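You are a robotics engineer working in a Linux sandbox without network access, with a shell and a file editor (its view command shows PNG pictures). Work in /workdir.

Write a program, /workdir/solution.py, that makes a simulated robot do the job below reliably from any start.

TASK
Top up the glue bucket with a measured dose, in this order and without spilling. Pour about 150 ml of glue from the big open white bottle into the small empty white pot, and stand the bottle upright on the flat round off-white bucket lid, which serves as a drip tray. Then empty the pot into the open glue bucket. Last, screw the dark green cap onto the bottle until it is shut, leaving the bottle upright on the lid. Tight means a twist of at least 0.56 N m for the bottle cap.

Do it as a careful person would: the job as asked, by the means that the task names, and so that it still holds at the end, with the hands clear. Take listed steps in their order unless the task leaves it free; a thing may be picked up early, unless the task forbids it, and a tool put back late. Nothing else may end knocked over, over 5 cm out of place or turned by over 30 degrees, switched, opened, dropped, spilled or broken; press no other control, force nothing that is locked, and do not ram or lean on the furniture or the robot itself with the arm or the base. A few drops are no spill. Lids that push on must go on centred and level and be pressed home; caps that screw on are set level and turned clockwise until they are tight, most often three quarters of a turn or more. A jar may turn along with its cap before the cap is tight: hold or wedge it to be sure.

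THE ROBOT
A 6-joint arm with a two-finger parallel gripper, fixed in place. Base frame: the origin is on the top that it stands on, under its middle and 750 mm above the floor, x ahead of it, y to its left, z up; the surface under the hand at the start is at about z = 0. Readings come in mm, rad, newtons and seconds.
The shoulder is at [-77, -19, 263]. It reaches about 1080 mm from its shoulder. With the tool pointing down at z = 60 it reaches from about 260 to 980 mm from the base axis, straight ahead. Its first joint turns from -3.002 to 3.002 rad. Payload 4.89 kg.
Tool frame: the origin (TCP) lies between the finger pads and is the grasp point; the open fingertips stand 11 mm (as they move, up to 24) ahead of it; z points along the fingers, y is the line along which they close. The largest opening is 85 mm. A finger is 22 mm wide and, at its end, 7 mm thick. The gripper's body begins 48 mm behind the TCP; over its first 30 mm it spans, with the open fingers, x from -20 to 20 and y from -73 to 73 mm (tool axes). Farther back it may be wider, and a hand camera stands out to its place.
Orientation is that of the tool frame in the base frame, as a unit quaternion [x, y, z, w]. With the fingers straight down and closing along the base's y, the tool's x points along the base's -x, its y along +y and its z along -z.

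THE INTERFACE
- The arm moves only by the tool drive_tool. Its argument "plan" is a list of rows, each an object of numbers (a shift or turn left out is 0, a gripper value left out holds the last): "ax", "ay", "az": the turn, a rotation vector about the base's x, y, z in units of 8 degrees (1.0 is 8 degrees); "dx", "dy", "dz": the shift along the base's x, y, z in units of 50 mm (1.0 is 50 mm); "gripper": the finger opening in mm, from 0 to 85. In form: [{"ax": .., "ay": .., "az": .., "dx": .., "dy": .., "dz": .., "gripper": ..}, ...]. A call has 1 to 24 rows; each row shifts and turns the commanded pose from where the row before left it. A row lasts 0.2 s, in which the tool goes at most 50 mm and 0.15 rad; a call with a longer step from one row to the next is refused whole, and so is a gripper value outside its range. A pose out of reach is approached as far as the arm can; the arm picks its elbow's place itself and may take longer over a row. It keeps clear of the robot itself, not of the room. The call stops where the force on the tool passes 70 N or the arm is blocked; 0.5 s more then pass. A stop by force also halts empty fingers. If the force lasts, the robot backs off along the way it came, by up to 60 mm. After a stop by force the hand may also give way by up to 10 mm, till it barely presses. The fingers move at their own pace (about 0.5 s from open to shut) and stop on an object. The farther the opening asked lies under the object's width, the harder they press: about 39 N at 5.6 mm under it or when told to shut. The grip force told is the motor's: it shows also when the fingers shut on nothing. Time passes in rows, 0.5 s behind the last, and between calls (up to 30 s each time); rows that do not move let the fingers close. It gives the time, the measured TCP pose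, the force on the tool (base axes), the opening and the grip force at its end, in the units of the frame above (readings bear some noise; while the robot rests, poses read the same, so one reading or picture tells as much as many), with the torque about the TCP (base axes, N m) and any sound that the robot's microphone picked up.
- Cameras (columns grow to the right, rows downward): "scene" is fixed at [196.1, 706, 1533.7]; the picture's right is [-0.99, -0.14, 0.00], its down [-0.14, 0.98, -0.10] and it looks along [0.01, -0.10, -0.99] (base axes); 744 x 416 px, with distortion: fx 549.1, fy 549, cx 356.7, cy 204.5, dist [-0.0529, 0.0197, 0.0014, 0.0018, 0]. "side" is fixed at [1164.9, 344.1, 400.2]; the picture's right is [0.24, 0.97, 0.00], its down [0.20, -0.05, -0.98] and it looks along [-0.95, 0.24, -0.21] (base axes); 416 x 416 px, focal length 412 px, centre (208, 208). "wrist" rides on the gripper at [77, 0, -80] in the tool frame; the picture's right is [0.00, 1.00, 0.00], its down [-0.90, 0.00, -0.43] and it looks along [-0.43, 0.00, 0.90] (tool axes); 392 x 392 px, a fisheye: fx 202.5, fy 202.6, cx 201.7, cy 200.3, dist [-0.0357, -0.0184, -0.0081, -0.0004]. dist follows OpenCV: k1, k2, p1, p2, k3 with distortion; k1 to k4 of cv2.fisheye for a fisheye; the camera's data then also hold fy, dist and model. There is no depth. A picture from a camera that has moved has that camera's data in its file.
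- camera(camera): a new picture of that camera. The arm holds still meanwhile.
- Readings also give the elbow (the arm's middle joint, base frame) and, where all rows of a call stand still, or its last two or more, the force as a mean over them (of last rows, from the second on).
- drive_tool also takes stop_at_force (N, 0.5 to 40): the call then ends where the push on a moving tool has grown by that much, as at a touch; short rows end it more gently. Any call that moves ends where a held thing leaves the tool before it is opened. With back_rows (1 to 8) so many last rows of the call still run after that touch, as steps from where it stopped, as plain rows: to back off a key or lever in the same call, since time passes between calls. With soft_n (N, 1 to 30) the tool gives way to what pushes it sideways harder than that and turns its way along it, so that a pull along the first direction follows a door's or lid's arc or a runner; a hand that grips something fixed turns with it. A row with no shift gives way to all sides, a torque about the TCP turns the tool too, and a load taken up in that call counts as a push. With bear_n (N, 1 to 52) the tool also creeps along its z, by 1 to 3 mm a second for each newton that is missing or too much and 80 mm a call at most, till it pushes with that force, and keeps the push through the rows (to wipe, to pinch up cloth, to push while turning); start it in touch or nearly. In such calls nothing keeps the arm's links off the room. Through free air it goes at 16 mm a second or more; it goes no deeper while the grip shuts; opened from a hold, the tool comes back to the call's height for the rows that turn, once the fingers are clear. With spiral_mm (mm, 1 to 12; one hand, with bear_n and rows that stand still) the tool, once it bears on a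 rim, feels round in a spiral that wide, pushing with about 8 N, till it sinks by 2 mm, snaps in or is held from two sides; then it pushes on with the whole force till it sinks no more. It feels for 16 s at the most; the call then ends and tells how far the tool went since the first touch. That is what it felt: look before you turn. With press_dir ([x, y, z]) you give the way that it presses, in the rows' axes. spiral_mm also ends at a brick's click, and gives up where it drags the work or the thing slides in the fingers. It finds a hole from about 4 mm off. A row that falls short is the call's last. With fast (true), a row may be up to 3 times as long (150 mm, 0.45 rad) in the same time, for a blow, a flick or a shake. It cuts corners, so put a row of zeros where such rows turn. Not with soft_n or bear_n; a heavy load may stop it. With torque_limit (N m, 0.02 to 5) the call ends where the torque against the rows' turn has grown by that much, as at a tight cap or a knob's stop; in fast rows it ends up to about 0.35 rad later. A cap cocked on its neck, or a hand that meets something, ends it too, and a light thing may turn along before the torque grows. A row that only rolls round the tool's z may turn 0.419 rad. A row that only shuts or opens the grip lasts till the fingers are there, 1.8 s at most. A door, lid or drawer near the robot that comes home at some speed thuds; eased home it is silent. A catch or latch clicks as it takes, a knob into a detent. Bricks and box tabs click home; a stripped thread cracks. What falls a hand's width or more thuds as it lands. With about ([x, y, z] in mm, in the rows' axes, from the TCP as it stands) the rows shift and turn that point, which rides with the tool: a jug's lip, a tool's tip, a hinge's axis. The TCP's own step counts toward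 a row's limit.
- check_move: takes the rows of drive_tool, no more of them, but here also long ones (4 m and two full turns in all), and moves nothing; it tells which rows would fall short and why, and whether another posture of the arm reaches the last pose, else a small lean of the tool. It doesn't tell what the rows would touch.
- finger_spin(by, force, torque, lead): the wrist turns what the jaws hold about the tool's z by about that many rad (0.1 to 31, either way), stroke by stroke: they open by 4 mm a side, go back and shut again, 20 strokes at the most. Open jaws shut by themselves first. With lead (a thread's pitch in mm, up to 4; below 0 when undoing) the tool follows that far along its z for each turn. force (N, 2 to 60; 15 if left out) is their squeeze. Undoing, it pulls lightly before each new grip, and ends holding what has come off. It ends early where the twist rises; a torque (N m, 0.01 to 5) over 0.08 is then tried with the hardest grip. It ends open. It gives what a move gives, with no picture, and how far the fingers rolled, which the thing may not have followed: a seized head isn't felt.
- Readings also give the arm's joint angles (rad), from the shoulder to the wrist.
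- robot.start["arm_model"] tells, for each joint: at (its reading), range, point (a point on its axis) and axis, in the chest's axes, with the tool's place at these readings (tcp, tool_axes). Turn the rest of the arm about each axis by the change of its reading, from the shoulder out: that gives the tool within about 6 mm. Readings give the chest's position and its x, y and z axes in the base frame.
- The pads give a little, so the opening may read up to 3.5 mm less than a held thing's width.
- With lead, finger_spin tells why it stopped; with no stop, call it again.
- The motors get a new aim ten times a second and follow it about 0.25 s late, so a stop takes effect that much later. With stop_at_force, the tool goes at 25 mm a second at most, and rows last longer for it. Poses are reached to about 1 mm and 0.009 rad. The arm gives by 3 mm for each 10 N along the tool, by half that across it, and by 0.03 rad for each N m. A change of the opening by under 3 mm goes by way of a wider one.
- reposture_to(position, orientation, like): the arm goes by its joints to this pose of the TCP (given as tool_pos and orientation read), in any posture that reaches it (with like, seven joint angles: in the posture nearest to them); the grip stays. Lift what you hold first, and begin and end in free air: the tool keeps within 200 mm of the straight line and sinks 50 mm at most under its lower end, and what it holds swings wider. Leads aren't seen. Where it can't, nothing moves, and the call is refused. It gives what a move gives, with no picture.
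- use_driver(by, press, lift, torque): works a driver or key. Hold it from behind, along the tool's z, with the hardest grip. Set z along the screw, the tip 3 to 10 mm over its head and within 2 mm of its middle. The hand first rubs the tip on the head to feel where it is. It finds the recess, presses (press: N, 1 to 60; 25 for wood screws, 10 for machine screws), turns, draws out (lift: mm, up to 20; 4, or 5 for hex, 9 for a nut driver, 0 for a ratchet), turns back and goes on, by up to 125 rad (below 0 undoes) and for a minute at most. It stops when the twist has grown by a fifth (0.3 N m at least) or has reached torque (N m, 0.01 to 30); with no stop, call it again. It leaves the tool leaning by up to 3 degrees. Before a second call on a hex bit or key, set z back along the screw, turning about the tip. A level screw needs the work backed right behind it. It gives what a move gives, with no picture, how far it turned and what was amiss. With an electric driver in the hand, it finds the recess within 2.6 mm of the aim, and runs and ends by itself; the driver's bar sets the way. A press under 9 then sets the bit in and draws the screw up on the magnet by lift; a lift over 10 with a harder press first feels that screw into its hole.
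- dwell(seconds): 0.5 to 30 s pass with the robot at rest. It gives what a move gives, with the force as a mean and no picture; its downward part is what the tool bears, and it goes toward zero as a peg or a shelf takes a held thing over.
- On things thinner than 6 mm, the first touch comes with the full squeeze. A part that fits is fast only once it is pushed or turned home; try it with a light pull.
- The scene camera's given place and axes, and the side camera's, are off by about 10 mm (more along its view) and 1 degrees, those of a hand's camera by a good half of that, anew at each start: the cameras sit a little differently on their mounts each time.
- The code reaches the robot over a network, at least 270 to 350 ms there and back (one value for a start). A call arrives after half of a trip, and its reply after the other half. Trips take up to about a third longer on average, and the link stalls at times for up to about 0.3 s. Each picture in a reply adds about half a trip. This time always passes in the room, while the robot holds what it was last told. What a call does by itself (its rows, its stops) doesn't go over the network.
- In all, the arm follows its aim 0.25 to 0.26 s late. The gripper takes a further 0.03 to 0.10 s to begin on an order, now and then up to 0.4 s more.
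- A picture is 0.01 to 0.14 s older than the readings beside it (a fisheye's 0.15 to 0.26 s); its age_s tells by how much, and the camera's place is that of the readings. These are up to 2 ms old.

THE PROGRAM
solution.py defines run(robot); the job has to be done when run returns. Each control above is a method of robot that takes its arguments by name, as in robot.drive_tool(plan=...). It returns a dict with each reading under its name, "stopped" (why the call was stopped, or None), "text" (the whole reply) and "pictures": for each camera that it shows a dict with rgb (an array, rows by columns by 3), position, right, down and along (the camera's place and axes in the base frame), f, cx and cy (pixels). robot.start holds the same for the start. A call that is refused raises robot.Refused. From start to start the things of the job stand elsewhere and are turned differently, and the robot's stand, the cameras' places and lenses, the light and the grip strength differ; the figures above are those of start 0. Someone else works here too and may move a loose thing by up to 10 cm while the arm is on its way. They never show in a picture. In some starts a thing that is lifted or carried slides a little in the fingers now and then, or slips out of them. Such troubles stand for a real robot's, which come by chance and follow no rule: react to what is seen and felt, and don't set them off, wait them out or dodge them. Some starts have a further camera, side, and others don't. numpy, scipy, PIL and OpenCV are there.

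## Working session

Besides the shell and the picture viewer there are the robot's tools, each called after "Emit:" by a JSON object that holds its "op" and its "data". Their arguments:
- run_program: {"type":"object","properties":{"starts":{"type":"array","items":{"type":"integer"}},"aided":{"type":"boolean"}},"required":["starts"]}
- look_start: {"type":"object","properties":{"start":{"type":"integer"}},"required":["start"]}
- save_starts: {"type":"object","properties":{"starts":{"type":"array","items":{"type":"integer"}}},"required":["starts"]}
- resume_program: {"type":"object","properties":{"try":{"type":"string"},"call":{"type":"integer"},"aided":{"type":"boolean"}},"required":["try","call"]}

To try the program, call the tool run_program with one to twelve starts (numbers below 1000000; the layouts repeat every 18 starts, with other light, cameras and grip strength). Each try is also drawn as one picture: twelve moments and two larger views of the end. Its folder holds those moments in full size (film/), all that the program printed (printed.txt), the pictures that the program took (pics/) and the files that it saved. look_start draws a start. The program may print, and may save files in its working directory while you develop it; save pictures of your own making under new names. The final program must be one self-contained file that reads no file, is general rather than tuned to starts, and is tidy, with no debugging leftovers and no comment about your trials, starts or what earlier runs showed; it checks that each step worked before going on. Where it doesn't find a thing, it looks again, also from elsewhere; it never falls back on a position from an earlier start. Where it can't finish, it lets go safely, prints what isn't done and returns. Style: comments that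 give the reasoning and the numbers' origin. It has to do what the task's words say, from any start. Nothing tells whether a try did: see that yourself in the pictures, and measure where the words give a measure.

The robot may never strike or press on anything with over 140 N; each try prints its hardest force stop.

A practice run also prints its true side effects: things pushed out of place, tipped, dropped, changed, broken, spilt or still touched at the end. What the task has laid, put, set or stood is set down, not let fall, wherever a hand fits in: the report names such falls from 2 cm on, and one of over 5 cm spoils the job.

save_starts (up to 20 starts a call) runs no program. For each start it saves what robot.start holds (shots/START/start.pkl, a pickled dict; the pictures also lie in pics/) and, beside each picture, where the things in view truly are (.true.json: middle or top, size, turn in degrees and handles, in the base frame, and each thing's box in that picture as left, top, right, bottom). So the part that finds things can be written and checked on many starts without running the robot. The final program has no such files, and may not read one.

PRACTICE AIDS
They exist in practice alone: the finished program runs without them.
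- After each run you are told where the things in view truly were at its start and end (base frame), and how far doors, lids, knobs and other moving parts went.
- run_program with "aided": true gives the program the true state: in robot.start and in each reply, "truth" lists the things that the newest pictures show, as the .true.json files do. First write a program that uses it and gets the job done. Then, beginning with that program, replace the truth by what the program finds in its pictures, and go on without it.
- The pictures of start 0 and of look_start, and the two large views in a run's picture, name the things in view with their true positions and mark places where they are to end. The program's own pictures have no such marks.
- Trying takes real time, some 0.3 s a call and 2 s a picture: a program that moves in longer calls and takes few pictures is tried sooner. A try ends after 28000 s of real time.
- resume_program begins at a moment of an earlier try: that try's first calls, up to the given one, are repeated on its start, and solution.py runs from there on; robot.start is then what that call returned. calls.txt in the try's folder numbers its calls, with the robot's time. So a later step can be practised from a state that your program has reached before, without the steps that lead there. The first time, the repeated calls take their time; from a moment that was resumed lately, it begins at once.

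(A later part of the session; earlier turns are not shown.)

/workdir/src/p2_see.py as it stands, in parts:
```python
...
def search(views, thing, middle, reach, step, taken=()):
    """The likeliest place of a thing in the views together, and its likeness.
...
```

```bash
cd /workdir; n=$(grep -n "screw_cap" runs/047_start112/printed.txt | head -1 | cut -d: -f1); tail -n +$n runs/047_start112/printed.txt | cut -c1-150 | sed 's/<tighten_cap//; s/<close_bottle//; s/q6.*STOP/STOP/' | grep -v "spot lid\|truth\|glide" | head -150
```

```text
# 462 go<screw_cap 1  p [284.8 619.5 288.7] F [-0.4  0.3 -0.2] T [ 0.03 -0.03 -0.01] w 69.8 q6 1.37 
# 466 screw_cap 15  p [284.2 620.  287.9] F [ 1.   0.7 -1. ] T [ 0.01 -0.02  0.02] w 69.8 q6 -2.75 
# 467 go<settle<screw_cap 2  p [284.3 620.6 259.4] F [ 0.4 -0.1  0.4] T [ 0.01  0.   -0.02] w 69.8 q6 -2.75 
# 468 go<settle<screw_cap 1  p [284.1 620.6 260.5] F [-0.4 -0.1 -0.4] T [0.01 0.   0.  ] w 69.8 q6 -2.75 
# 470 grip<screw_cap 1  p [284.  620.3 260.9] F [ 0.4 -0.2  0.2] T [0.03 0.   0.  ] w 43.0 q6 -2.75 
# 472 push<screw_cap 5  p [284.2 621.1 260.7] F [-0.2 -1.3 12.5] T [-0.01  0.24 -0.02] w 43.0 q6 -2.76 
# 473 push<screw_cap 4  p [284.2 620.8 260.6] F [-0.  -0.7 16.2] T [-0.02  0.06 -0.01] w 43.0 q6 -2.76 
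# 475 push<screw_cap 5  p [284.4 620.8 260. ] F [ 0.2 -1.6 18.2] T [-0.16 -0.05  0.08] w 43.0 q6 -2.07 
# 477 push<screw_cap 5  p [284.4 620.2 259.7] F [-0.2 -0.2 16.1] T [-0.08 -0.03  0.02] w 43.0 q6 -1.38 
# 479 push<screw_cap 5  p [284.3 620.1 259.2] F [-1.5  0.  21.1] T [-0.19  0.24  0.  ] w 43.0 q6 -0.69 
# 480 push<screw_cap 5  p [283.7 620.3 258.6] F [-0.7  0.5 18. ] T [-0.02  0.25  0.03] w 43.0 q6 -0.00 
# 482 push<screw_cap 5  p [283.8 620.6 258.1] F [ 0.1  0.4 17.5] T [0.04 0.18 0.03] w 43.0 q6 0.69 
# 484 push<screw_cap 5  p [284.  620.7 257.9] F [-0.2 -0.3 15.9] T [0.08 0.16 0.05] w 43.0 q6 1.38 
# 486 push<screw_cap 5  p [284.5 620.5 257.7] F [-1.1 -0.6 18.2] T [ 0.06 -0.02  0.23] w 43.0 q6 2.06 
# 488 retreat<screw_cap 3  p [284.4 620.5 258.1] F [ 0.  -0.1  0.3] T [ 0.   -0.02 -0.04] w 43.0 q6 2.06 
# 490 grip<screw_cap 1  p [284.1 621.1 259.5] F [-0.2 -0.  -0.8] T [0.01 0.03 0.01] w 70.1 q6 2.05 
# 491 retreat<screw_cap 2  p [283.8 619.4 289.4] F [ 0.2  0.2 -0.8] T [-0.01  0.    0.  ] w 70.1 q6 2.06 
#      spot cap fish [285.3 621.  234. ] d [1.3 0.9] sh 0.72 r 21.9 ok 
#      spot cap fish [283.6 620.9 234. ] d [-0.3  0.8] sh 0.70 r 21.6 ok 
# 502 grip 1  p [251.1 631.9 307. ] F [-0.2  0.2 -0.1] T [-0.01 -0.04  0.01] w 24.0 q6 -1.72 
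# 503 go<settle 3  p [284.5 621.3 286.2] F [0.  1.7 0.6] T [ 0.01 -0.01  0.01] w 24.0 q6 -1.77 
# 504 go<settle 1  p [284.5 620.7 286.1] F [-0.3  0.6 -0.2] T [ 0.02 -0.02 -0.01] w 24.0 q6 -1.78 
# 506 touch 9 {'stop_at_force': 3} p [283.9 620.4 274.4] F [ 0.5 -0.3  0.8] T [-0.02 -0.02 -0.01] w 24.5 STOP stoppe
# 508 push 5  p [284.5 621.3 274.3] F [ 0.4 -2.2 10.4] T [-0.13  0.01 -0.01] w 24.5 q6 -1.77 
# 510 push 6  p [284.3 621.  273.8] F [-1.3 -1.7 26.5] T [-0.17  0.08 -0.01] w 24.7 q6 -1.77 
# 512 push 6  p [284.5 621.5 273.7] F [-2.3 -3.6 41.1] T [-0.28 -0.1  -0.02] w 26.1 q6 -1.78 
# 514 push<twist_cap 6  p [284.3 621.  273.1] F [-3.6 -3.2 54.2] T [-0.14  0.11  0.  ] w 27.4 q6 -1.78 
# 516 push<twist_cap 5  p [284.4 620.7 272.9] F [-3.6 -2.  59.6] T [-0.08  0.12  0.03] w 28.2 q6 -1.78 
# 518 push<twist_cap 4  p [284.2 620.7 272.7] F [-0.9 -3.  63.4] T [ 0.03  0.05 -0.03] w 28.3 q6 -1.78 
# 520 twist_cap 3  p [284.  621.1 272.8] F [-0.2 -1.  64. ] T [-0.06  0.08  0.33] w 27.9 q6 -1.70 
# 521 push<twist_cap 4  p [283.8 620.9 272.6] F [ 1.4 -1.9 65. ] T [0.02 0.08 0.13] w 27.9 q6 -1.69 
# 522 twist_cap 3  p [283.4 620.4 272.5] F [ 1.2  0.2 65.2] T [ 0.12 -0.06  0.54] w 28.8 q6 -1.61 
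# 524 push<twist_cap 4  p [283.6 620.4 272.5] F [-0.8  0.7 65.7] T [0.08 0.05 0.19] w 28.5 q6 -1.60 
# 526 twist_cap 3  p [283.7 620.4 272.4] F [-1.8 -1.1 66. ] T [ 0.08 -0.08  0.56] w 28.1 q6 -1.53 
# 527 push<twist_cap 4  p [283.5 620.2 272.3] F [-1.1  0.4 65.9] T [ 0.19 -0.12  0.21] w 28.5 q6 -1.52 
# 528 twist_cap 3  p [283.4 620.7 272.3] F [-2.8 -0.6 66.5] T [ 0.23 -0.23  0.58] w 27.5 q6 -1.44 
# 530 push<twist_cap 4  p [283.3 620.7 272.3] F [-0.9  0.2 65.3] T [ 0.23 -0.32  0.23] w 28.1 q6 -1.43 
# 532 twist_cap 3  p [282.9 620.9 272.4] F [-2.1  3.3 63.4] T [ 0.4  -0.45  0.53] w 27.1 q6 -1.34 
# 533 push<twist_cap 4  p [283.  621.3 272.3] F [-1.5  0.1 66.2] T [ 0.34 -0.5   0.17] w 27.1 q6 -1.33 
# 534 twist_cap 3  p [282.9 622.  272.1] F [ 1.1  3.4 66.5] T [ 0.36 -0.63  0.55] w 27.1 q6 -1.25 
# 536 push<twist_cap 4  p [283.2 622.3 272. ] F [ 0.1  1.7 66.4] T [ 0.28 -0.54  0.16] w 27.5 q6 -1.24 
# 538 twist_cap 3  p [282.9 623.  272.1] F [ 2.1  3.  64.6] T [ 0.3  -0.6   0.55] w 27.8 q6 -1.16 
# 539 push<twist_cap 4  p [283.8 623.4 271.8] F [ 0.4  1.3 66.3] T [ 0.11 -0.43  0.12] w 28.3 q6 -1.15 
# 541 twist_cap 3  p [284.1 623.8 271.6] F [ 1.5  2.9 65.7] T [ 0.13 -0.49  0.5 ] w 28.6 q6 -1.07 
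# 543 retreat 9  p [285.3 621.6 275.9] F [-0.3 -0.1 -0.2] T [ 0.04  0.02 -0.01] w 24.7 STOP stopped in row 9: the he
# 544 retreat 2  p [284.3 621.3 281.1] F [-0.2  0.2  0.3] T [0.02 0.02 0.  ] w 24.7 q6 -1.07 
# 546 grip 1  p [284.4 621.5 280.9] F [-0.  -0.1  0.2] T [-0.02 -0.01  0.01] w 70.3 q6 -1.07 
# 547 retreat 1  p [284.1 621.2 303.1] F [ 0.7 -0.2  0.4] T [-0.03 -0.02  0.03] w 70.3 q6 -1.07 
Trouble while trying to screw the cap on tight: the cap took only 0.56 N m.
#      spot cap fish [284.8 622.  234. ] d [0.3 1.1] sh 0.68 r 21.5 ok 
#      spot cap fish [287.2 621.9 234. ] d [2.7 0.9] sh 0.69 r 22.0 ok 
# 558 grip 1  p [317.5 609.  304.8] F [ 0.2  0.1 -0.1] T [0.   0.03 0.  ] w 23.4 q6 1.31 
# 559 go<settle 2  p [285.9 621.9 284.9] F [-0.4  0.1 -1.1] T [ 0.02 -0.03 -0.01] w 23.4 q6 1.37 
# 560 go<settle 1  p [286.  621.9 286.4] F [-0.2  0.6  0.5] T [-0.01 -0.06  0.02] w 23.4 q6 1.36 
# 563 touch 9 {'stop_at_force': 3} p [286.3 622.4 274.4] F [0.3 0.2 0.7] T [ 0.06 -0.02  0.  ] w 23.4 STOP stopped in
# 564 push 5  p [286.2 622.6 274.1] F [-0.3 -0.5 10. ] T [-0.06 -0.02  0.01] w 23.4 q6 1.36 
# 566 push 6  p [286.4 622.6 273.5] F [-0.8 -1.6 24.1] T [-0.11  0.02  0.02] w 24.7 q6 1.36 
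# 568 push 6  p [286.3 622.5 273.1] F [-1.8 -2.9 43. ] T [-0.16  0.11 -0.01] w 25.6 q6 1.36 
# 570 push<twist_cap 6  p [286.6 622.2 273.1] F [-3.4 -3.2 56.5] T [-0.08  0.14  0.  ] w 27.2 q6 1.36 
# 572 push<twist_cap 5  p [286.1 621.9 273. ] F [-0.3 -2.2 58.8] T [0.   0.07 0.03] w 27.1 q6 1.36 
# 574 push<twist_cap 4  p [286.1 621.9 272.7] F [-1.3 -0.8 62.5] T [0.07 0.07 0.01] w 28.2 q6 1.36 
# 575 push<twist_cap 4  p [286.1 622.2 272.8] F [-0.2 -2.2 63. ] T [0.02 0.06 0.  ] w 28.2 q6 1.36 
# 577 twist_cap 3  p [286.1 622.2 272.8] F [-0.8 -3.5 64.6] T [ 0.11 -0.01  0.55] w 27.7 q6 1.43 
# 578 push<twist_cap 4  p [285.7 621.7 272.7] F [ 0.5 -0.1 64.6] T [ 0.22 -0.05  0.22] w 28.0 q6 1.44 
# 580 twist_cap 3  p [285.5 622.  272.3] F [-2.5  0.9 64.6] T [ 0.4  -0.16  0.6 ] w 27.8 q6 1.52 
# 581 push<twist_cap 4  p [285.3 622.1 272.3] F [-0.1  0.2 64.6] T [ 0.45 -0.16  0.22] w 27.8 q6 1.54 
# 583 twist_cap 3  p [284.4 622.3 272.2] F [-1.4  1.3 64.6] T [ 0.53 -0.31  0.52] w 27.3 q6 1.62 
# 584 push<twist_cap 4  p [284.5 622.6 272.1] F [-0.2  0.2 66.5] T [ 0.46 -0.27  0.16] w 27.7 q6 1.63 
# 586 twist_cap 3  p [284.4 623.1 271.9] F [-0.9  4.3 65.3] T [ 0.53 -0.34  0.47] w 28.2 q6 1.71 
# 587 push<twist_cap 4  p [284.8 623.4 271.9] F [ 0.   1.8 64. ] T [ 0.3  -0.32  0.21] w 28.2 q6 1.72 
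# 589 twist_cap 3  p [284.7 623.7 271.7] F [ 1.5  4.  63.5] T [ 0.36 -0.46  0.57] w 28.7 q6 1.80 
# 590 push<twist_cap 4  p [285.2 624.2 271.5] F [ 1.1  0.4 65.5] T [ 0.19 -0.35  0.18] w 29.3 q6 1.81 
# 592 twist_cap 3  p [284.9 625.  271.1] F [ 2.3  2.6 66. ] T [ 0.18 -0.35  0.49] w 30.2 q6 1.90 
# 593 push<twist_cap 4  p [285.2 625.4 270.9] F [ 1.2  0.2 66.1] T [ 0.04 -0.23  0.17] w 30.2 q6 1.91 
# 596 twist_cap 3  p [285.8 625.9 271. ] F [-0.6  2.4 66.8] T [ 0.07 -0.23  0.18] w 28.8 q6 1.99 
# 597 push<twist_cap 4  p [285.7 626.1 270.4] F [ 0.8  0.2 65. ] T [ 0.04 -0.22  0.06] w 31.2 q6 2.00 
# 600 retreat 9  p [284.8 620.6 277.1] F [0.5 0.1 0. ] T [0.02 0.   0.03] w 23.9 STOP stopped in row 9: the held thin
# 601 retreat 1  p [285.7 621.8 281.5] F [0.2 0.2 0.4] T [ 0.   -0.03  0.  ] w 23.9 q6 1.99 
# 602 grip 1  p [285.7 621.8 281.4] F [ 0.1 -0.3  0.1] T [ 0.01 -0.02  0.05] w 70.5 q6 1.99 
# 603 retreat 1  p [285.8 621.9 303.5] F [0.3 0.6 1.1] T [ 0.   -0.03  0.02] w 70.5 q6 1.99 
Trouble while trying to screw the cap on tight: a fingertip is sliding off the cap.
#      spot cap fish [288.  622.1 234. ] d [2.  0.2] sh 0.73 r 21.8 ok 
#      spot cap fish [285.9 622.  234. ] d [-0.1  0.1] sh 0.77 r 21.7 ok 
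# 614 grip 1  p [252.7 633.7 304.7] F [-0.5  0.  -0. ] T [-0.02  0.01 -0.02] w 23.5 q6 -1.72 
# 616 go<settle 3  p [286.5 622.3 285.4] F [0.4 0.3 0.2] T [-0.01  0.    0.  ] w 23.5 q6 -1.77 
# 616 go<settle 1  p [286.9 622.  285.1] F [ 0.2 -1.  -0.4] T [0.   0.04 0.01] w 23.5 q6 -1.78 
# 619 touch 9 {'stop_at_force': 3} p [287.  621.5 274.2] F [0.1 0.8 0.4] T [-0.01 -0.03  0.01] w 23.5 STOP stopped i
# 620 push 5  p [287.4 621.9 273.9] F [-0.5 -1.  10.3] T [-0.09  0.06  0.01] w 23.5 q6 -1.78 
# 622 push 6  p [287.4 622.1 273.6] F [-0.4 -1.9 24.2] T [-0.2   0.04 -0.02] w 24.3 q6 -1.78 
# 624 push 6  p [288.1 622.6 273.2] F [-2.9 -3.3 40.9] T [-0.23  0.14 -0.01] w 25.4 q6 -1.78 
# 626 push<twist_cap 6  p [287.1 622.  272.9] F [-0.3 -4.4 56.3] T [-0.13  0.1   0.02] w 27.1 q6 -1.78 
# 628 push<twist_cap 5  p [287.3 621.9 272.7] F [-1.7 -2.8 59.6] T [-0.06  0.11  0.03] w 27.1 q6 -1.78 
# 630 push<twist_cap 4  p [287.2 621.5 272.5] F [-1.8 -0.9 62.6] T [0.06 0.04 0.  ] w 28.1 q6 -1.78 
# 631 push<twist_cap 4  p [287.3 621.4 272.3] F [-1.2 -1.1 65. ] T [ 0.12  0.04 -0.01] w 28.4 q6 -1.78 
# 633 twist_cap 3  p [286.9 621.5 272.3] F [-2.4 -1.7 65.2] T [ 0.22 -0.02  0.5 ] w 27.8 q6 -1.71 
# 634 push<twist_cap 4  p [286.6 621.4 272.4] F [-0.1 -1.  64.9] T [ 0.28 -0.05  0.17] w 27.8 q6 -1.70 
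# 636 twist_cap 3  p [286.2 621.7 272.3] F [-1.1 -1.  65.4] T [ 0.41 -0.21  0.56] w 27.3 q6 -1.62 
# 637 push<twist_cap 4  p [286.1 621.5 272.3] F [-0.6 -0.6 64.8] T [ 0.45 -0.26  0.19] w 27.3 q6 -1.61 
# 639 twist_cap 3  p [285.9 621.8 272.3] F [-2.1  2.8 64.5] T [ 0.56 -0.41  0.54] w 27.0 q6 -1.53 
# 640 push<twist_cap 4  p [286.  621.8 272.2] F [-1.4  2.3 66.2] T [ 0.54 -0.4   0.22] w 27.6 q6 -1.52 
# 642 twist_cap 3  p [285.8 622.8 271.8] F [-0.6  4.  65.6] T [ 0.47 -0.37  0.42] w 27.9 q6 -1.44 
# 643 push<twist_cap 4  p [286.5 623.7 272. ] F [-2.   0.9 66.1] T [ 0.3  -0.31  0.18] w 28.2 q6 -1.43 
# 645 twist_cap 3  p [286.2 623.9 271.8] F [ 0.1  4.  65.7] T [ 0.36 -0.45  0.5 ] w 28.7 q6 -1.34 
# 646 push<twist_cap 4  p [286.6 624.2 271.5] F [-0.3  1.5 65.9] T [ 0.17 -0.32  0.2 ] w 29.5 q6 -1.33 
# 648 twist_cap 3  p [286.7 624.7 271.3] F [ 0.6  4.1 61.7] T [ 0.18 -0.36  0.46] w 29.7 q6 -1.25 
# 649 push<twist_cap 4  p [287.1 625.3 271.3] F [ 0.4 -0.4 66.3] T [ 0.03 -0.25  0.18] w 29.9 q6 -1.24 
# 651 twist_cap 3  p [287.1 625.6 271.4] F [ 1.   3.1 64.9] T [ 0.02 -0.37  0.26] w 28.3 q6 -1.15 
# 653 push<twist_cap 4  p [287.1 625.9 270.4] F [ 1.7  0.3 65.2] T [-0.02 -0.27  0.14] w 31.8 q6 -1.14 
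# 656 retreat 10  p [286.9 621.7 275. ] F [ 0.4 -0.2  1.2] T [-0.02  0.04  0.03] w 23.6 STOP stopped in row 10: the 
# 657 retreat 2  p [286.1 621.7 281.6] F [ 0.4 -0.3  0.3] T [0.01 0.01 0.  ] w 23.6 q6 -1.15 
# 658 grip 1  p [286.2 621.6 281.6] F [-0.   0.2  0.2] T [-0.01 -0.02  0.  ] w 69.8 q6 -1.15 
# 659 retreat 1  p [286.4 621.7 303.5] F [ 0.1  1.1 -0.3] T [-0.01 -0.02  0.04] w 69.8 q6 -1.15 
Trouble while trying to screw the cap on tight: a fingertip is sliding off the cap.
#      spot cap fish [287.  622.6 234. ] d [0.1 0.5] sh 0.68 r 21.6 ok 
#      spot cap fish [289.3 622.8 234. ] d [2.4 0.7] sh 0.68 r 22.0 ok 
# 670 grip 1  p [320.4 610.2 305.3] F [0.1 0.1 0. ] T [-0.03  0.01 -0.02] w 23.9 q6 1.31 
# 672 go<settle 2  p [289.3 623.7 284.8] F [-0.4  0.1 -0.5] T [-0.01 -0.02 -0.01] w 23.9 q6 1.36 
# 672 go<settle 1  p [287.8 622.5 286.1] F [-0.2  0.7  0.5] T [-0.04 -0.01  0.  ] w 23.9 q6 1.37 
# 675 touch 9 {'stop_at_force': 3} p [286.8 621.5 274.5] F [0.2 0.2 1.3] T [-0.01  0.03  0.01] w 23.9 STOP stopped in
# 677 push 5  p [286.8 621.8 274.2] F [-0.1 -1.  10. ] T [-0.03  0.07  0.01] w 23.9 q6 1.37 
# 679 push 6  p [287.1 621.6 273.8] F [-0.3 -1.7 24.5] T [-0.1   0.11  0.01] w 24.6 q6 1.37 
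# 681 push 6  p [287.5 622.5 273.4] F [-2.5 -3.8 43. ] T [-0.22  0.28 -0.01] w 25.7 q6 1.36 
# 683 push<twist_cap 6  p [286.9 621.9 273.2] F [-0.4 -4.6 54.7] T [-0.08  0.19  0.04] w 26.4 q6 1.36 
# 684 push<twist_cap 5  p [286.9 621.7 272.9] F [-1.1 -3.6 61.6] T [-0.03  0.17  0.04] w 27.5 q6 1.36 
# 686 push<twist_cap 4  p [286.8 621.1 272.5] F [-0.9 -1.1 63. ] T [0.08 0.13 0.04] w 28.2 q6 1.36 
# 688 push<twist_cap 4  p [286.8 621.  272.4] F [-0.4 -0.6 65. ] T [0.18 0.15 0.03] w 28.5 q6 1.36 
# 689 twist_cap 3  p [286.6 621.1 272.3] F [-2.7 -1.5 65.6] T [0.3  0.08 0.62] w 28.0 q6 1.44 
# 691 push<twist_cap 4  p [286.4 621.1 272.2] F [-1.3 -1.  65.4] T [0.32 0.01 0.22] w 28.0 q6 1.45 
# 692 twist_cap 3  p [285.7 621.2 272.3] F [-2.3  1.6 61.9] T [ 0.5  -0.15  0.51] w 27.7 q6 1.53 
# 694 push<twist_cap 4  p [285.7 621.6 272.2] F [-1.1 -1.3 65. ] T [ 0.49 -0.22  0.21] w 27.7 q6 1.54 
# 695 twist_cap 3  p [285.2 621.6 272.2] F [-0.3  2.3 63.7] T [ 0.61 -0.39  0.62] w 27.7 q6 1.62 
# 697 push<twist_cap 4  p [285.6 621.8 272.1] F [-2.2  1.8 66.4] T [ 0.51 -0.35  0.25] w 28.2 q6 1.63 
# 698 twist_cap 3  p [285.7 622.9 271.7] F [-0.4  5.  64.8] T [ 0.49 -0.36  0.52] w 28.3 q6 1.71 
# 701 retreat 9  p [287.5 622.4 275.6] F [-0.2  0.4 -0.3] T [ 0.   -0.02  0.  ] w 24.1 STOP stopped in row 9: the hel
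# 702 retreat 2  p [288.1 622.6 280.9] F [ 0.4  0.6 -0.7] T [0.01 0.03 0.02] w 24.1 q6 1.71 
# 703 grip 1  p [288.  622.6 280.8] F [ 0.  -0.2  0. ] T [ 0.   -0.02 -0.04] w 70.0 q6 1.71 
# 704 retreat 1  p [287.8 623.3 303.4] F [-0.4  0.4  0.2] T [ 0.01 -0.04 -0.03] w 70.0 q6 1.71 
Tightened the cap with 0.59 N m.
# 707  2  p [286.5 620.6 364. ] F [ 0.   0.7 -1.1] T [ 0.01 -0.01 -0.01] w 85.1 q6 1.71 
Done.
```

```bash
cd /workdir; for f in runs/04[67]_start*/printed.txt; do echo -n "$(echo $f | cut -c6-17) "; grep -E "^# [0-9]+ twist_cap" $f | python -c "
import sys,re
o=[]
for l in sys.stdin:
    T=[float(x) for x in re.search(r'T \[(.*?)\]',l)[1].split()]; F=[float(x) for x in re.search(r'F \[(.*?)\]',l)[1].split()]
    o.append('%.2f(%.1f,%d)'%(T[2],(T[0]**2+T[1]**2)**.5,F[2]))
print(' '.join(o[:10]))"; done; grep -h "spot bottle" runs/047_start1{08,09,10,12,13,14,16,17,18,19}/printed.txt | python -c "
import sys,re,numpy as np
R=[]
for l in sys.stdin:
    m=re.search(r'bottle (\w+) .* d \[(.*?)\] sh (\S+) r (\S+) (\w+)',l); d=np.hypot(*map(float,m[2].split())); R.append((m[1],d,float(m[3]),float(m[4]),m[5]))
for c in ('fish','scene'):
    a=np.array([r[1:4] for r in R if r[0]==c and r[4]=='ok']); print(c,len(a),np.percentile(a[:,1],[0,2,5,10,25,50]),np.percentile(a[:,2],[0,2,50,98,100])); print(a[a[:,0]>12])"
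```

```text
046_start14/ 0.40(0.4,63) 0.51(0.4,63) 0.62(0.3,63) 0.60(0.5,65) 0.67(0.7,67)
046_start15/ 0.28(0.2,66) 0.54(0.0,65) 0.62(0.1,66) 0.60(0.0,67)
046_start17/ 
046_start2/p 0.37(0.2,65) 0.54(0.4,65) 0.62(0.4,66) 0.62(0.4,65)
047_start108 0.39(0.3,65) 0.52(0.5,65) 0.68(0.4,65) 0.68(0.4,63)
047_start109 0.43(0.0,63) 0.56(0.1,64) 0.66(0.3,65) 0.67(0.3,65)
047_start110 0.44(0.2,65) 0.54(0.4,61) 0.65(0.3,65) 0.66(0.5,64)
047_start111 
047_start112 0.33(0.1,64) 0.54(0.1,65) 0.56(0.1,66) 0.58(0.3,66) 0.53(0.6,63) 0.55(0.7,66) 0.55(0.7,64) 0.50(0.5,65) 0.55(0.1,64) 0.60(0.4,64)
047_start113 0.40(0.1,66) 0.56(0.1,66) 0.69(0.2,66) 0.62(0.2,64)
047_start114 0.43(0.1,64) 0.57(0.2,66) 0.67(0.3,64) 0.59(0.5,64)
047_start115 
047_start116 0.38(0.3,64) 0.53(0.4,63) 0.63(0.4,65) 0.67(0.4,65)
047_start117 0.41(0.1,62) 0.54(0.2,66) 0.72(0.2,65) 0.70(0.3,66)
047_start118 0.40(0.1,61) 0.64(0.0,64) 0.69(0.1,66) 0.67(0.1,63)
047_start119 0.40(0.1,64) 0.53(0.1,64) 0.68(0.2,65) 0.69(0.3,65)
fish 89 [0.48  0.648 0.748 0.808 0.92  0.99 ] [17.3   17.776 18.3   18.6   19.   ]
[[ 22.60353955   0.74        17.8       ]
 [107.66243542   0.77        17.3       ]
 [ 20.67002661   0.98        18.6       ]
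 [110.59425844   0.48        18.3       ]
 [ 96.21060233   1.          18.2       ]
 [189.96433876   0.99        18.        ]
 [ 26.48509015   1.          18.3       ]]
scene 33 [0.8    0.8064 0.81   0.812  0.88   0.92  ] [17.7   17.7   18.1   19.308 19.5  ]
[]
```

```bash
cd /workdir; sed -n 14,50p runs/047_start114/printed.txt | cut -c1-170 | grep -v "truth"; echo; grep -E "TIP|Poured| rest 30" runs/047_start1{08,09,10,12,13,14,16,17,18,19}/printed.txt | grep -E "TIP|Poured" | cut -c10-17,30-100
```

```text
# 44 go<settle<approach 1  p [436.4 810.6 120.3] F [-0.4  0.3 -1. ] T [ 0.02 -0.01  0.  ] w 35.7 q6 -2.51 
#      spot pot fish [454.4 874.    0. ] d [ 0.2 -0.1] sh 0.64 r 54.1 ok 
# 46 go<settle<approach 1  p [436.4 810.6 120.3] F [-0.7 -0.4 -0.4] T [0.   0.   0.01] w 35.7 q6 -2.51 
# 47 go<settle<approach 1  p [436.2 810.3 120.8] F [-0.3  0.5  0.7] T [-0.01  0.03  0.  ] w 35.7 q6 -2.50 
# 50 touch<grasp<take 4 {'stop_at_force': 6} p [471.5 827.4  81.3] F [-0.4  0.3  0. ] T [0.   0.01 0.01] w 35.7 q6 -2.53 
# 51 go<settle<grasp 1  p [471.5 827.4  81.4] F [ 0.2  0.1 -0.2] T [0.   0.02 0.03] w 35.7 q6 -2.53 
# 52 go<settle<grasp 1  p [470.7 827.6  81.7] F [ 0.5  1.1 -0.7] T [-0.03  0.01 -0.03] w 35.7 q6 -2.53 
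# 53 grip<grasp<take 1  p [471.1 827.7  82.6] F [0.  0.3 0.8] T [ 0.01  0.07 -0.02] w 8.6 q6 -2.53 
# 62 carry<fetch_pot<fill_pot 34  p [ 37.4 483.6 102.3] F [-0.2  0.2  0.3] T [-0.01 -0.01  0.  ] w 6.9 q6 -0.76 
# 64 touch<set_down<fetch_pot 10 {'stop_at_force': 4} p [ 37.2 484.1  90.4] F [-0.9 -0.3  1.2] T [ 0.01  0.02 -0.01] w 6.9 q6 -0.77 STOP stopped in row 6: the force on th
# 65 go<set_down<fetch_pot 1  p [ 37.1 484.1  90.3] F [ 0.1 -0.6  3. ] T [ 0.05 -0.02  0.  ] w 6.9 q6 -0.76 
# 66 grip<release<set_down 1  p [ 37.4 484.3  89.3] F [-0.2 -0.1  0.7] T [0. 0. 0.] w 35.9 q6 -0.77 
# 68 retreat<release<set_down 5  p [-33.7 515.6 165.6] F [-0.4  0.5  0.2] T [ 0.01 -0.05 -0.03] w 35.9 q6 -0.65 
#      spot pot fish [ 83.  509.7   0. ] d [ 21.3 -17.4] sh 0.69 r 52.7 ok 
Trouble while trying to pour 150 ml into the pot: the pot doesn't stand where the stream will fall.
# 76 travel_to<travel<approach 24  p [121.5 598.2 160.6] F [-0.1 -0.4 -0.1] T [-0.02  0.01  0.02] w 35.9 q6 0.50 
#      spot bucket scene [269.3 321.1   0. ] d [-0.3  0.7] sh 0.76 r 93.4 ok 
#      spot bottle scene [119.5 892.    0. ] d [ 0.2 -0.1] sh 0.81 r 19.2 ok 
#      spot cap fish [-56.1 721.2   0. ] d [ -58.5 -105.4] sh 0.49 r 22.5 no 
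#      spot cap scene [  1.8 826.7   0. ] d [-0.5  0.1] sh 0.86 r 22.1 ok 
#      spot pot fish [ 78.2 510.2   0. ] d [-4.8  0.5] sh 0.54 r 52.7 ok 
# 79 go<settle<approach 3  p [ 85.1 575.9 122.3] F [-1.5  0.6 -0.1] T [-0.02  0.03  0.04] w 35.9 q6 0.52 
# 80 go<settle<approach 1  p [ 85.4 576.1 120.3] F [ 0.7  0.3 -0.3] T [ 0.   -0.01  0.01] w 35.9 q6 0.52 
#      spot pot fish [ 79.2 510.5   0. ] d [1.  0.2] sh 0.48 r 53.1 ok 
# 82 go<settle<approach 1  p [ 86.4 576.7 120.4] F [-0.3 -0.4  0.2] T [-0.01  0.03 -0.01] w 35.9 q6 0.52 
# 83 go<settle<approach 1  p [ 86.3 575.7 120.5] F [-0.2  0.6  0. ] T [-0.02  0.02  0.  ] w 35.9 q6 0.52 
# 86 touch<grasp<take 4 {'stop_at_force': 6} p [ 54.  552.8  81.7] F [-0.1  0.2 -0.5] T [ 0.    0.05 -0.01] w 35.9 q6 0.55 
# 87 go<settle<grasp 1  p [ 54.2 552.8  81.8] F [-0.2 -0.1  0.4] T [-0.04  0.02  0.02] w 35.9 q6 0.55 
# 88 go<settle<grasp 1  p [ 54.4 553.6  82.1] F [-0.1 -0.4  0.3] T [0.05 0.01 0.01] w 35.9 q6 0.54 
# 89 grip<grasp<take 1  p [ 54.3 553.6  81.8] F [ 0.2 -0.1 -0.1] T [0.   0.05 0.  ] w 11.0 q6 0.54 
Trouble while trying to pour 150 ml into the pot: the fingers have not got the pot.
# 92 grip<release<let_go 1  p [ 54.4 553.6  81.9] F [ 0.1 -0.   0. ] T [-0.01 -0.01 -0.02] w 35.5 q6 0.54 
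# 93 retreat<release<let_go 5  p [117.9 600.2 159. ] F [ 0.1 -0.3 -0.7] T [ 0.   -0.02 -0.03] w 35.5 q6 0.49 

start108:# TIP peak 89.37 brink 84.90 poured 0.0
start108:# TIP peak 88.62 brink 84.45 poured 110.0
start108:Poured 147 ml.
start109:# TIP peak 89.37 brink 84.90 poured 0.0
start109:# TIP peak 89.85 brink 85.34 poured 90.1
start109:Poured 155 ml.
start110:# TIP peak 89.37 brink 84.90 poured 0.0
start110:# TIP peak 88.71 brink 84.52 poured 108.6
start110:Poured 148 ml.
start112:# TIP peak 89.37 brink 84.90 poured 0.0
start112:# TIP peak 89.35 brink 84.98 poured 98.2
start112:Poured 148 ml.
start113:# TIP peak 89.37 brink 84.90 poured 0.0
start113:# TIP peak 89.48 brink 85.08 poured 96.0
start113:Poured 140 ml.
start114:# TIP peak 89.37 brink 84.90 poured 0.0
start114:# TIP peak 89.76 brink 85.28 poured 91.6
start114:Poured 148 ml.
start116:# TIP peak 89.37 brink 84.90 poured 0.0
start116:# TIP peak 90.17 brink 85.57 poured 84.9
start116:Poured 154 ml.
start117:# TIP peak 89.37 brink 84.90 poured 0.0
start117:# TIP peak 88.21 brink 84.15 poured 116.7
start117:Poured 146 ml.
start118:# TIP peak 89.37 brink 84.90 poured 0.0
start118:# TIP peak 88.98 brink 84.72 poured 104.1
start118:Poured 149 ml.
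start119:# TIP peak 89.37 brink 84.90 poured 0.0
start119:# TIP peak 89.62 brink 85.18 poured 93.8
start119:Poured 145 ml.
```

```bash
cd /workdir; n=$(grep -n "Poured" runs/047_start108/printed.txt | cut -d: -f1); tail -n +$n runs/047_start108/printed.txt | cut -c1-175 | grep -v "truth\|spot cap\|spot bucket\|spot pot" | head -48
```

```text
Poured 147 ml.
# 250 back_out<stand_bottle 18  p [278.9 482.3 261.5] F [-0.5  0.2 -8.6] T [-0.06 -0.07 -0.02] w 36.4 q6 0.50 
# 252 touch<check_slide<stand_bottle 7 {'stop_at_force': 4} p [276.4 480.8 248.7] F [-0.7  0.1 -6.7] T [ 0.01 -0.01  0.  ] w 36.4 q6 0.50 STOP stopped in row 7: the force on t
Trouble while trying to stand the bottle on the lid: the bottle has slid down in the fingers.
# 254 back_out<let_go<let_go 1  p [274.2 482.2 260.3] F [-0.3  0.6 -9.1] T [0.   0.02 0.  ] w 36.4 q6 0.50 
# 256 touch<set_down<let_go 13 {'stop_at_force': 4} p [274.8 483.3 248.8] F [ 0.1  0.2 -6.9] T [-0.04 -0.05 -0.03] w 36.4 q6 0.50 STOP stopped in row 6: the force on the tool 
# 257 go<set_down<let_go 1  p [274.9 482.5 248.5] F [ 0.3  0.3 -3.6] T [ 0.07 -0.1   0.02] w 36.4 q6 0.50 
# 259 grip<release<set_down 1  p [275.6 483.2 248.8] F [-0.1  0.2 -1.4] T [0.02 0.03 0.  ] w 85.1 q6 0.50 
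# 261 retreat<release<set_down 5  p [366.  458.7 302.7] F [-0.9 -0.6  0.4] T [-0.01  0.01  0.03] w 85.1 q6 0.41 
#      spot bottle fish [255.3 493.9   0. ] d [-19.4  11.6] sh 0.74 r 17.8 ok 
# 265 travel_to<travel<approach 7  p [339.9 540.5 285.9] F [ 1.  -1.3 -0.2] T [0.01 0.02 0.  ] w 85.1 q6 0.13 
#      spot lid scene [288.  657.4   0. ] d [-0.  -1.2] sh 0.93 r 101.3 ok 
#      spot bottle fish [254.7 493.5   0. ] d [-0.5 -0.4] sh 0.81 r 18.3 ok 
# 269 go<settle<approach 3  p [298.4 517.2 258.5] F [-0.3  0.3 -0.4] T [-0.01  0.01  0.02] w 85.1 q6 0.14 
# 270 go<settle<approach 1  p [295.5 518.2 259.4] F [ 0.8  0.1 -0.4] T [-0.02 -0.01  0.  ] w 85.1 q6 0.14 
#      spot bottle fish [255.3 493.7   0. ] d [0.6 0.2] sh 0.74 r 18.4 ok 
# 272 go<settle<approach 1  p [295.5 518.2 259.4] F [ 0.4 -0.2 -0.3] T [0.   0.01 0.01] w 85.1 q6 0.14 
# 273 go<settle<approach 1  p [296.4 517.2 260.7] F [0.4 0.  0.7] T [-0.01  0.01  0.02] w 85.1 q6 0.14 
# 276 touch<grasp<take 4 {'stop_at_force': 6} p [254.9 492.7 233.8] F [ 0.2  0.9 -0.1] T [-0.01  0.   -0.01] w 85.1 q6 0.15 
# 277 go<settle<grasp 1  p [255.1 492.7 233.8] F [0.2 0.  0.3] T [-0.01 -0.02 -0.01] w 85.1 q6 0.15 
# 278 go<settle<grasp 1  p [255.2 493.7 232.7] F [1.  0.8 0.3] T [-0.03 -0.02  0.01] w 85.1 q6 0.15 
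# 280 grip<grasp<take 1  p [255.5 494.1 233.2] F [ 0.2 -0.4  1. ] T [-0.29 -0.3   0.01] w 38.8 q6 0.16 
# 283 carry<stand_bottle 10  p [288.2 658.9 260. ] F [ 0.  -2.  -0.8] T [-0.17 -0.01  0.04] w 5.1 q6 0.62 
Trouble while trying to stand the bottle on the lid: the bottle has slipped.
# 286 grip<release<let_go 1  p [288.2 658.6 260.9] F [ 0.1 -1.   0.2] T [-0.07  0.03  0.  ] w 85.1 q6 0.61 
# 287 retreat<release<let_go 5  p [382.4 641.9 315.4] F [-0.6 -0.8 -1.3] T [0.   0.01 0.02] w 84.9 q6 0.52 
#      spot bottle fish [274.4 551.8   9. ] d [ -13.6 -106.8] sh 0.77 r 17.3 ok 
# 290 travel_to<travel<approach 4  p [369.4 552.8 288.6] F [-0.9 -0.3  0.1] T [-0.03 -0.01 -0.04] w 85.3 q6 0.36 
#      spot lid scene [305.1 695.8   0. ] d [17.1 37.2] sh 0.87 r 101.4 ok 
Trouble while trying to stand the bottle on the lid: the lid has been moved.
# 302 travel_to<travel<approach 40  p [185.  517.9 287.1] F [-0.3 -0.9  0.7] T [ 0.   -0.03  0.  ] w 85.2 q6 -2.40 
#      spot lid fish [336.2 727.5   0. ] d [31.  31.6] sh 0.50 r 103.0 no 
#      spot lid scene [319.7 698.8   0. ] d [14.6  3. ] sh 0.84 r 101.4 ok 
Trouble while trying to stand the bottle on the lid: the lid has been moved.
# 306 travel_to<travel<approach 2  p [185.1 519.3 286.5] F [ 0.2 -1.6  0.4] T [ 0.   -0.03  0.04] w 84.8 q6 -2.38 
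#      spot lid fish [342.6 730.    0. ] d [22.9 31.2] sh 0.50 r 102.8 no 
#      spot lid scene [324.4 700.8   0. ] d [4.7 2. ] sh 0.87 r 101.4 ok 
#      spot bottle fish [272.4 560.3   0. ] d [-2.   8.5] sh 0.93 r 18.4 ok 
# 310 go<settle<approach 3  p [227.8 544.4 259.4] F [ 0.6  0.  -0.4] T [ 0.    0.02 -0.02] w 84.8 q6 -2.48 
# 312 go<settle<approach 1  p [227.4 544.2 259.6] F [ 0.7  0.1 -0.3] T [ 0.    0.01 -0.02] w 84.8 q6 -2.48 
#      spot bottle fish [254.8 571.3   0. ] d [-17.5  11. ] sh 0.98 r 18.6 ok 
# 313 go<approach<take 2  p [185. 520. 287.] F [ 0.3 -0.8  0.1] T [ 0.01  0.   -0.01] w 85.4 q6 -2.39 
Trouble while trying to stand the bottle on the lid: the bottle isn't where it was.
# 316 travel_to<travel<approach 3  p [171.7 523.7 288.2] F [-0.8  0.4  0.4] T [ 0.   -0.01  0.  ] w 85.0 q6 -2.58 
#      spot lid fish [346.4 736.    0. ] d [26.7 37.2] sh 0.60 r 101.3 no 
#      spot lid scene [327.9 709.    0. ] d [ 8.1 10.1] sh 0.96 r 101.3 ok 
Trouble while trying to stand the bottle on the lid: the lid has been moved.
# 320 travel_to<travel<approach 2  p [172.6 523.7 287. ] F [-0.3 -0.5  0.3] T [-0.01  0.    0.02] w 85.0 q6 -2.59 
```

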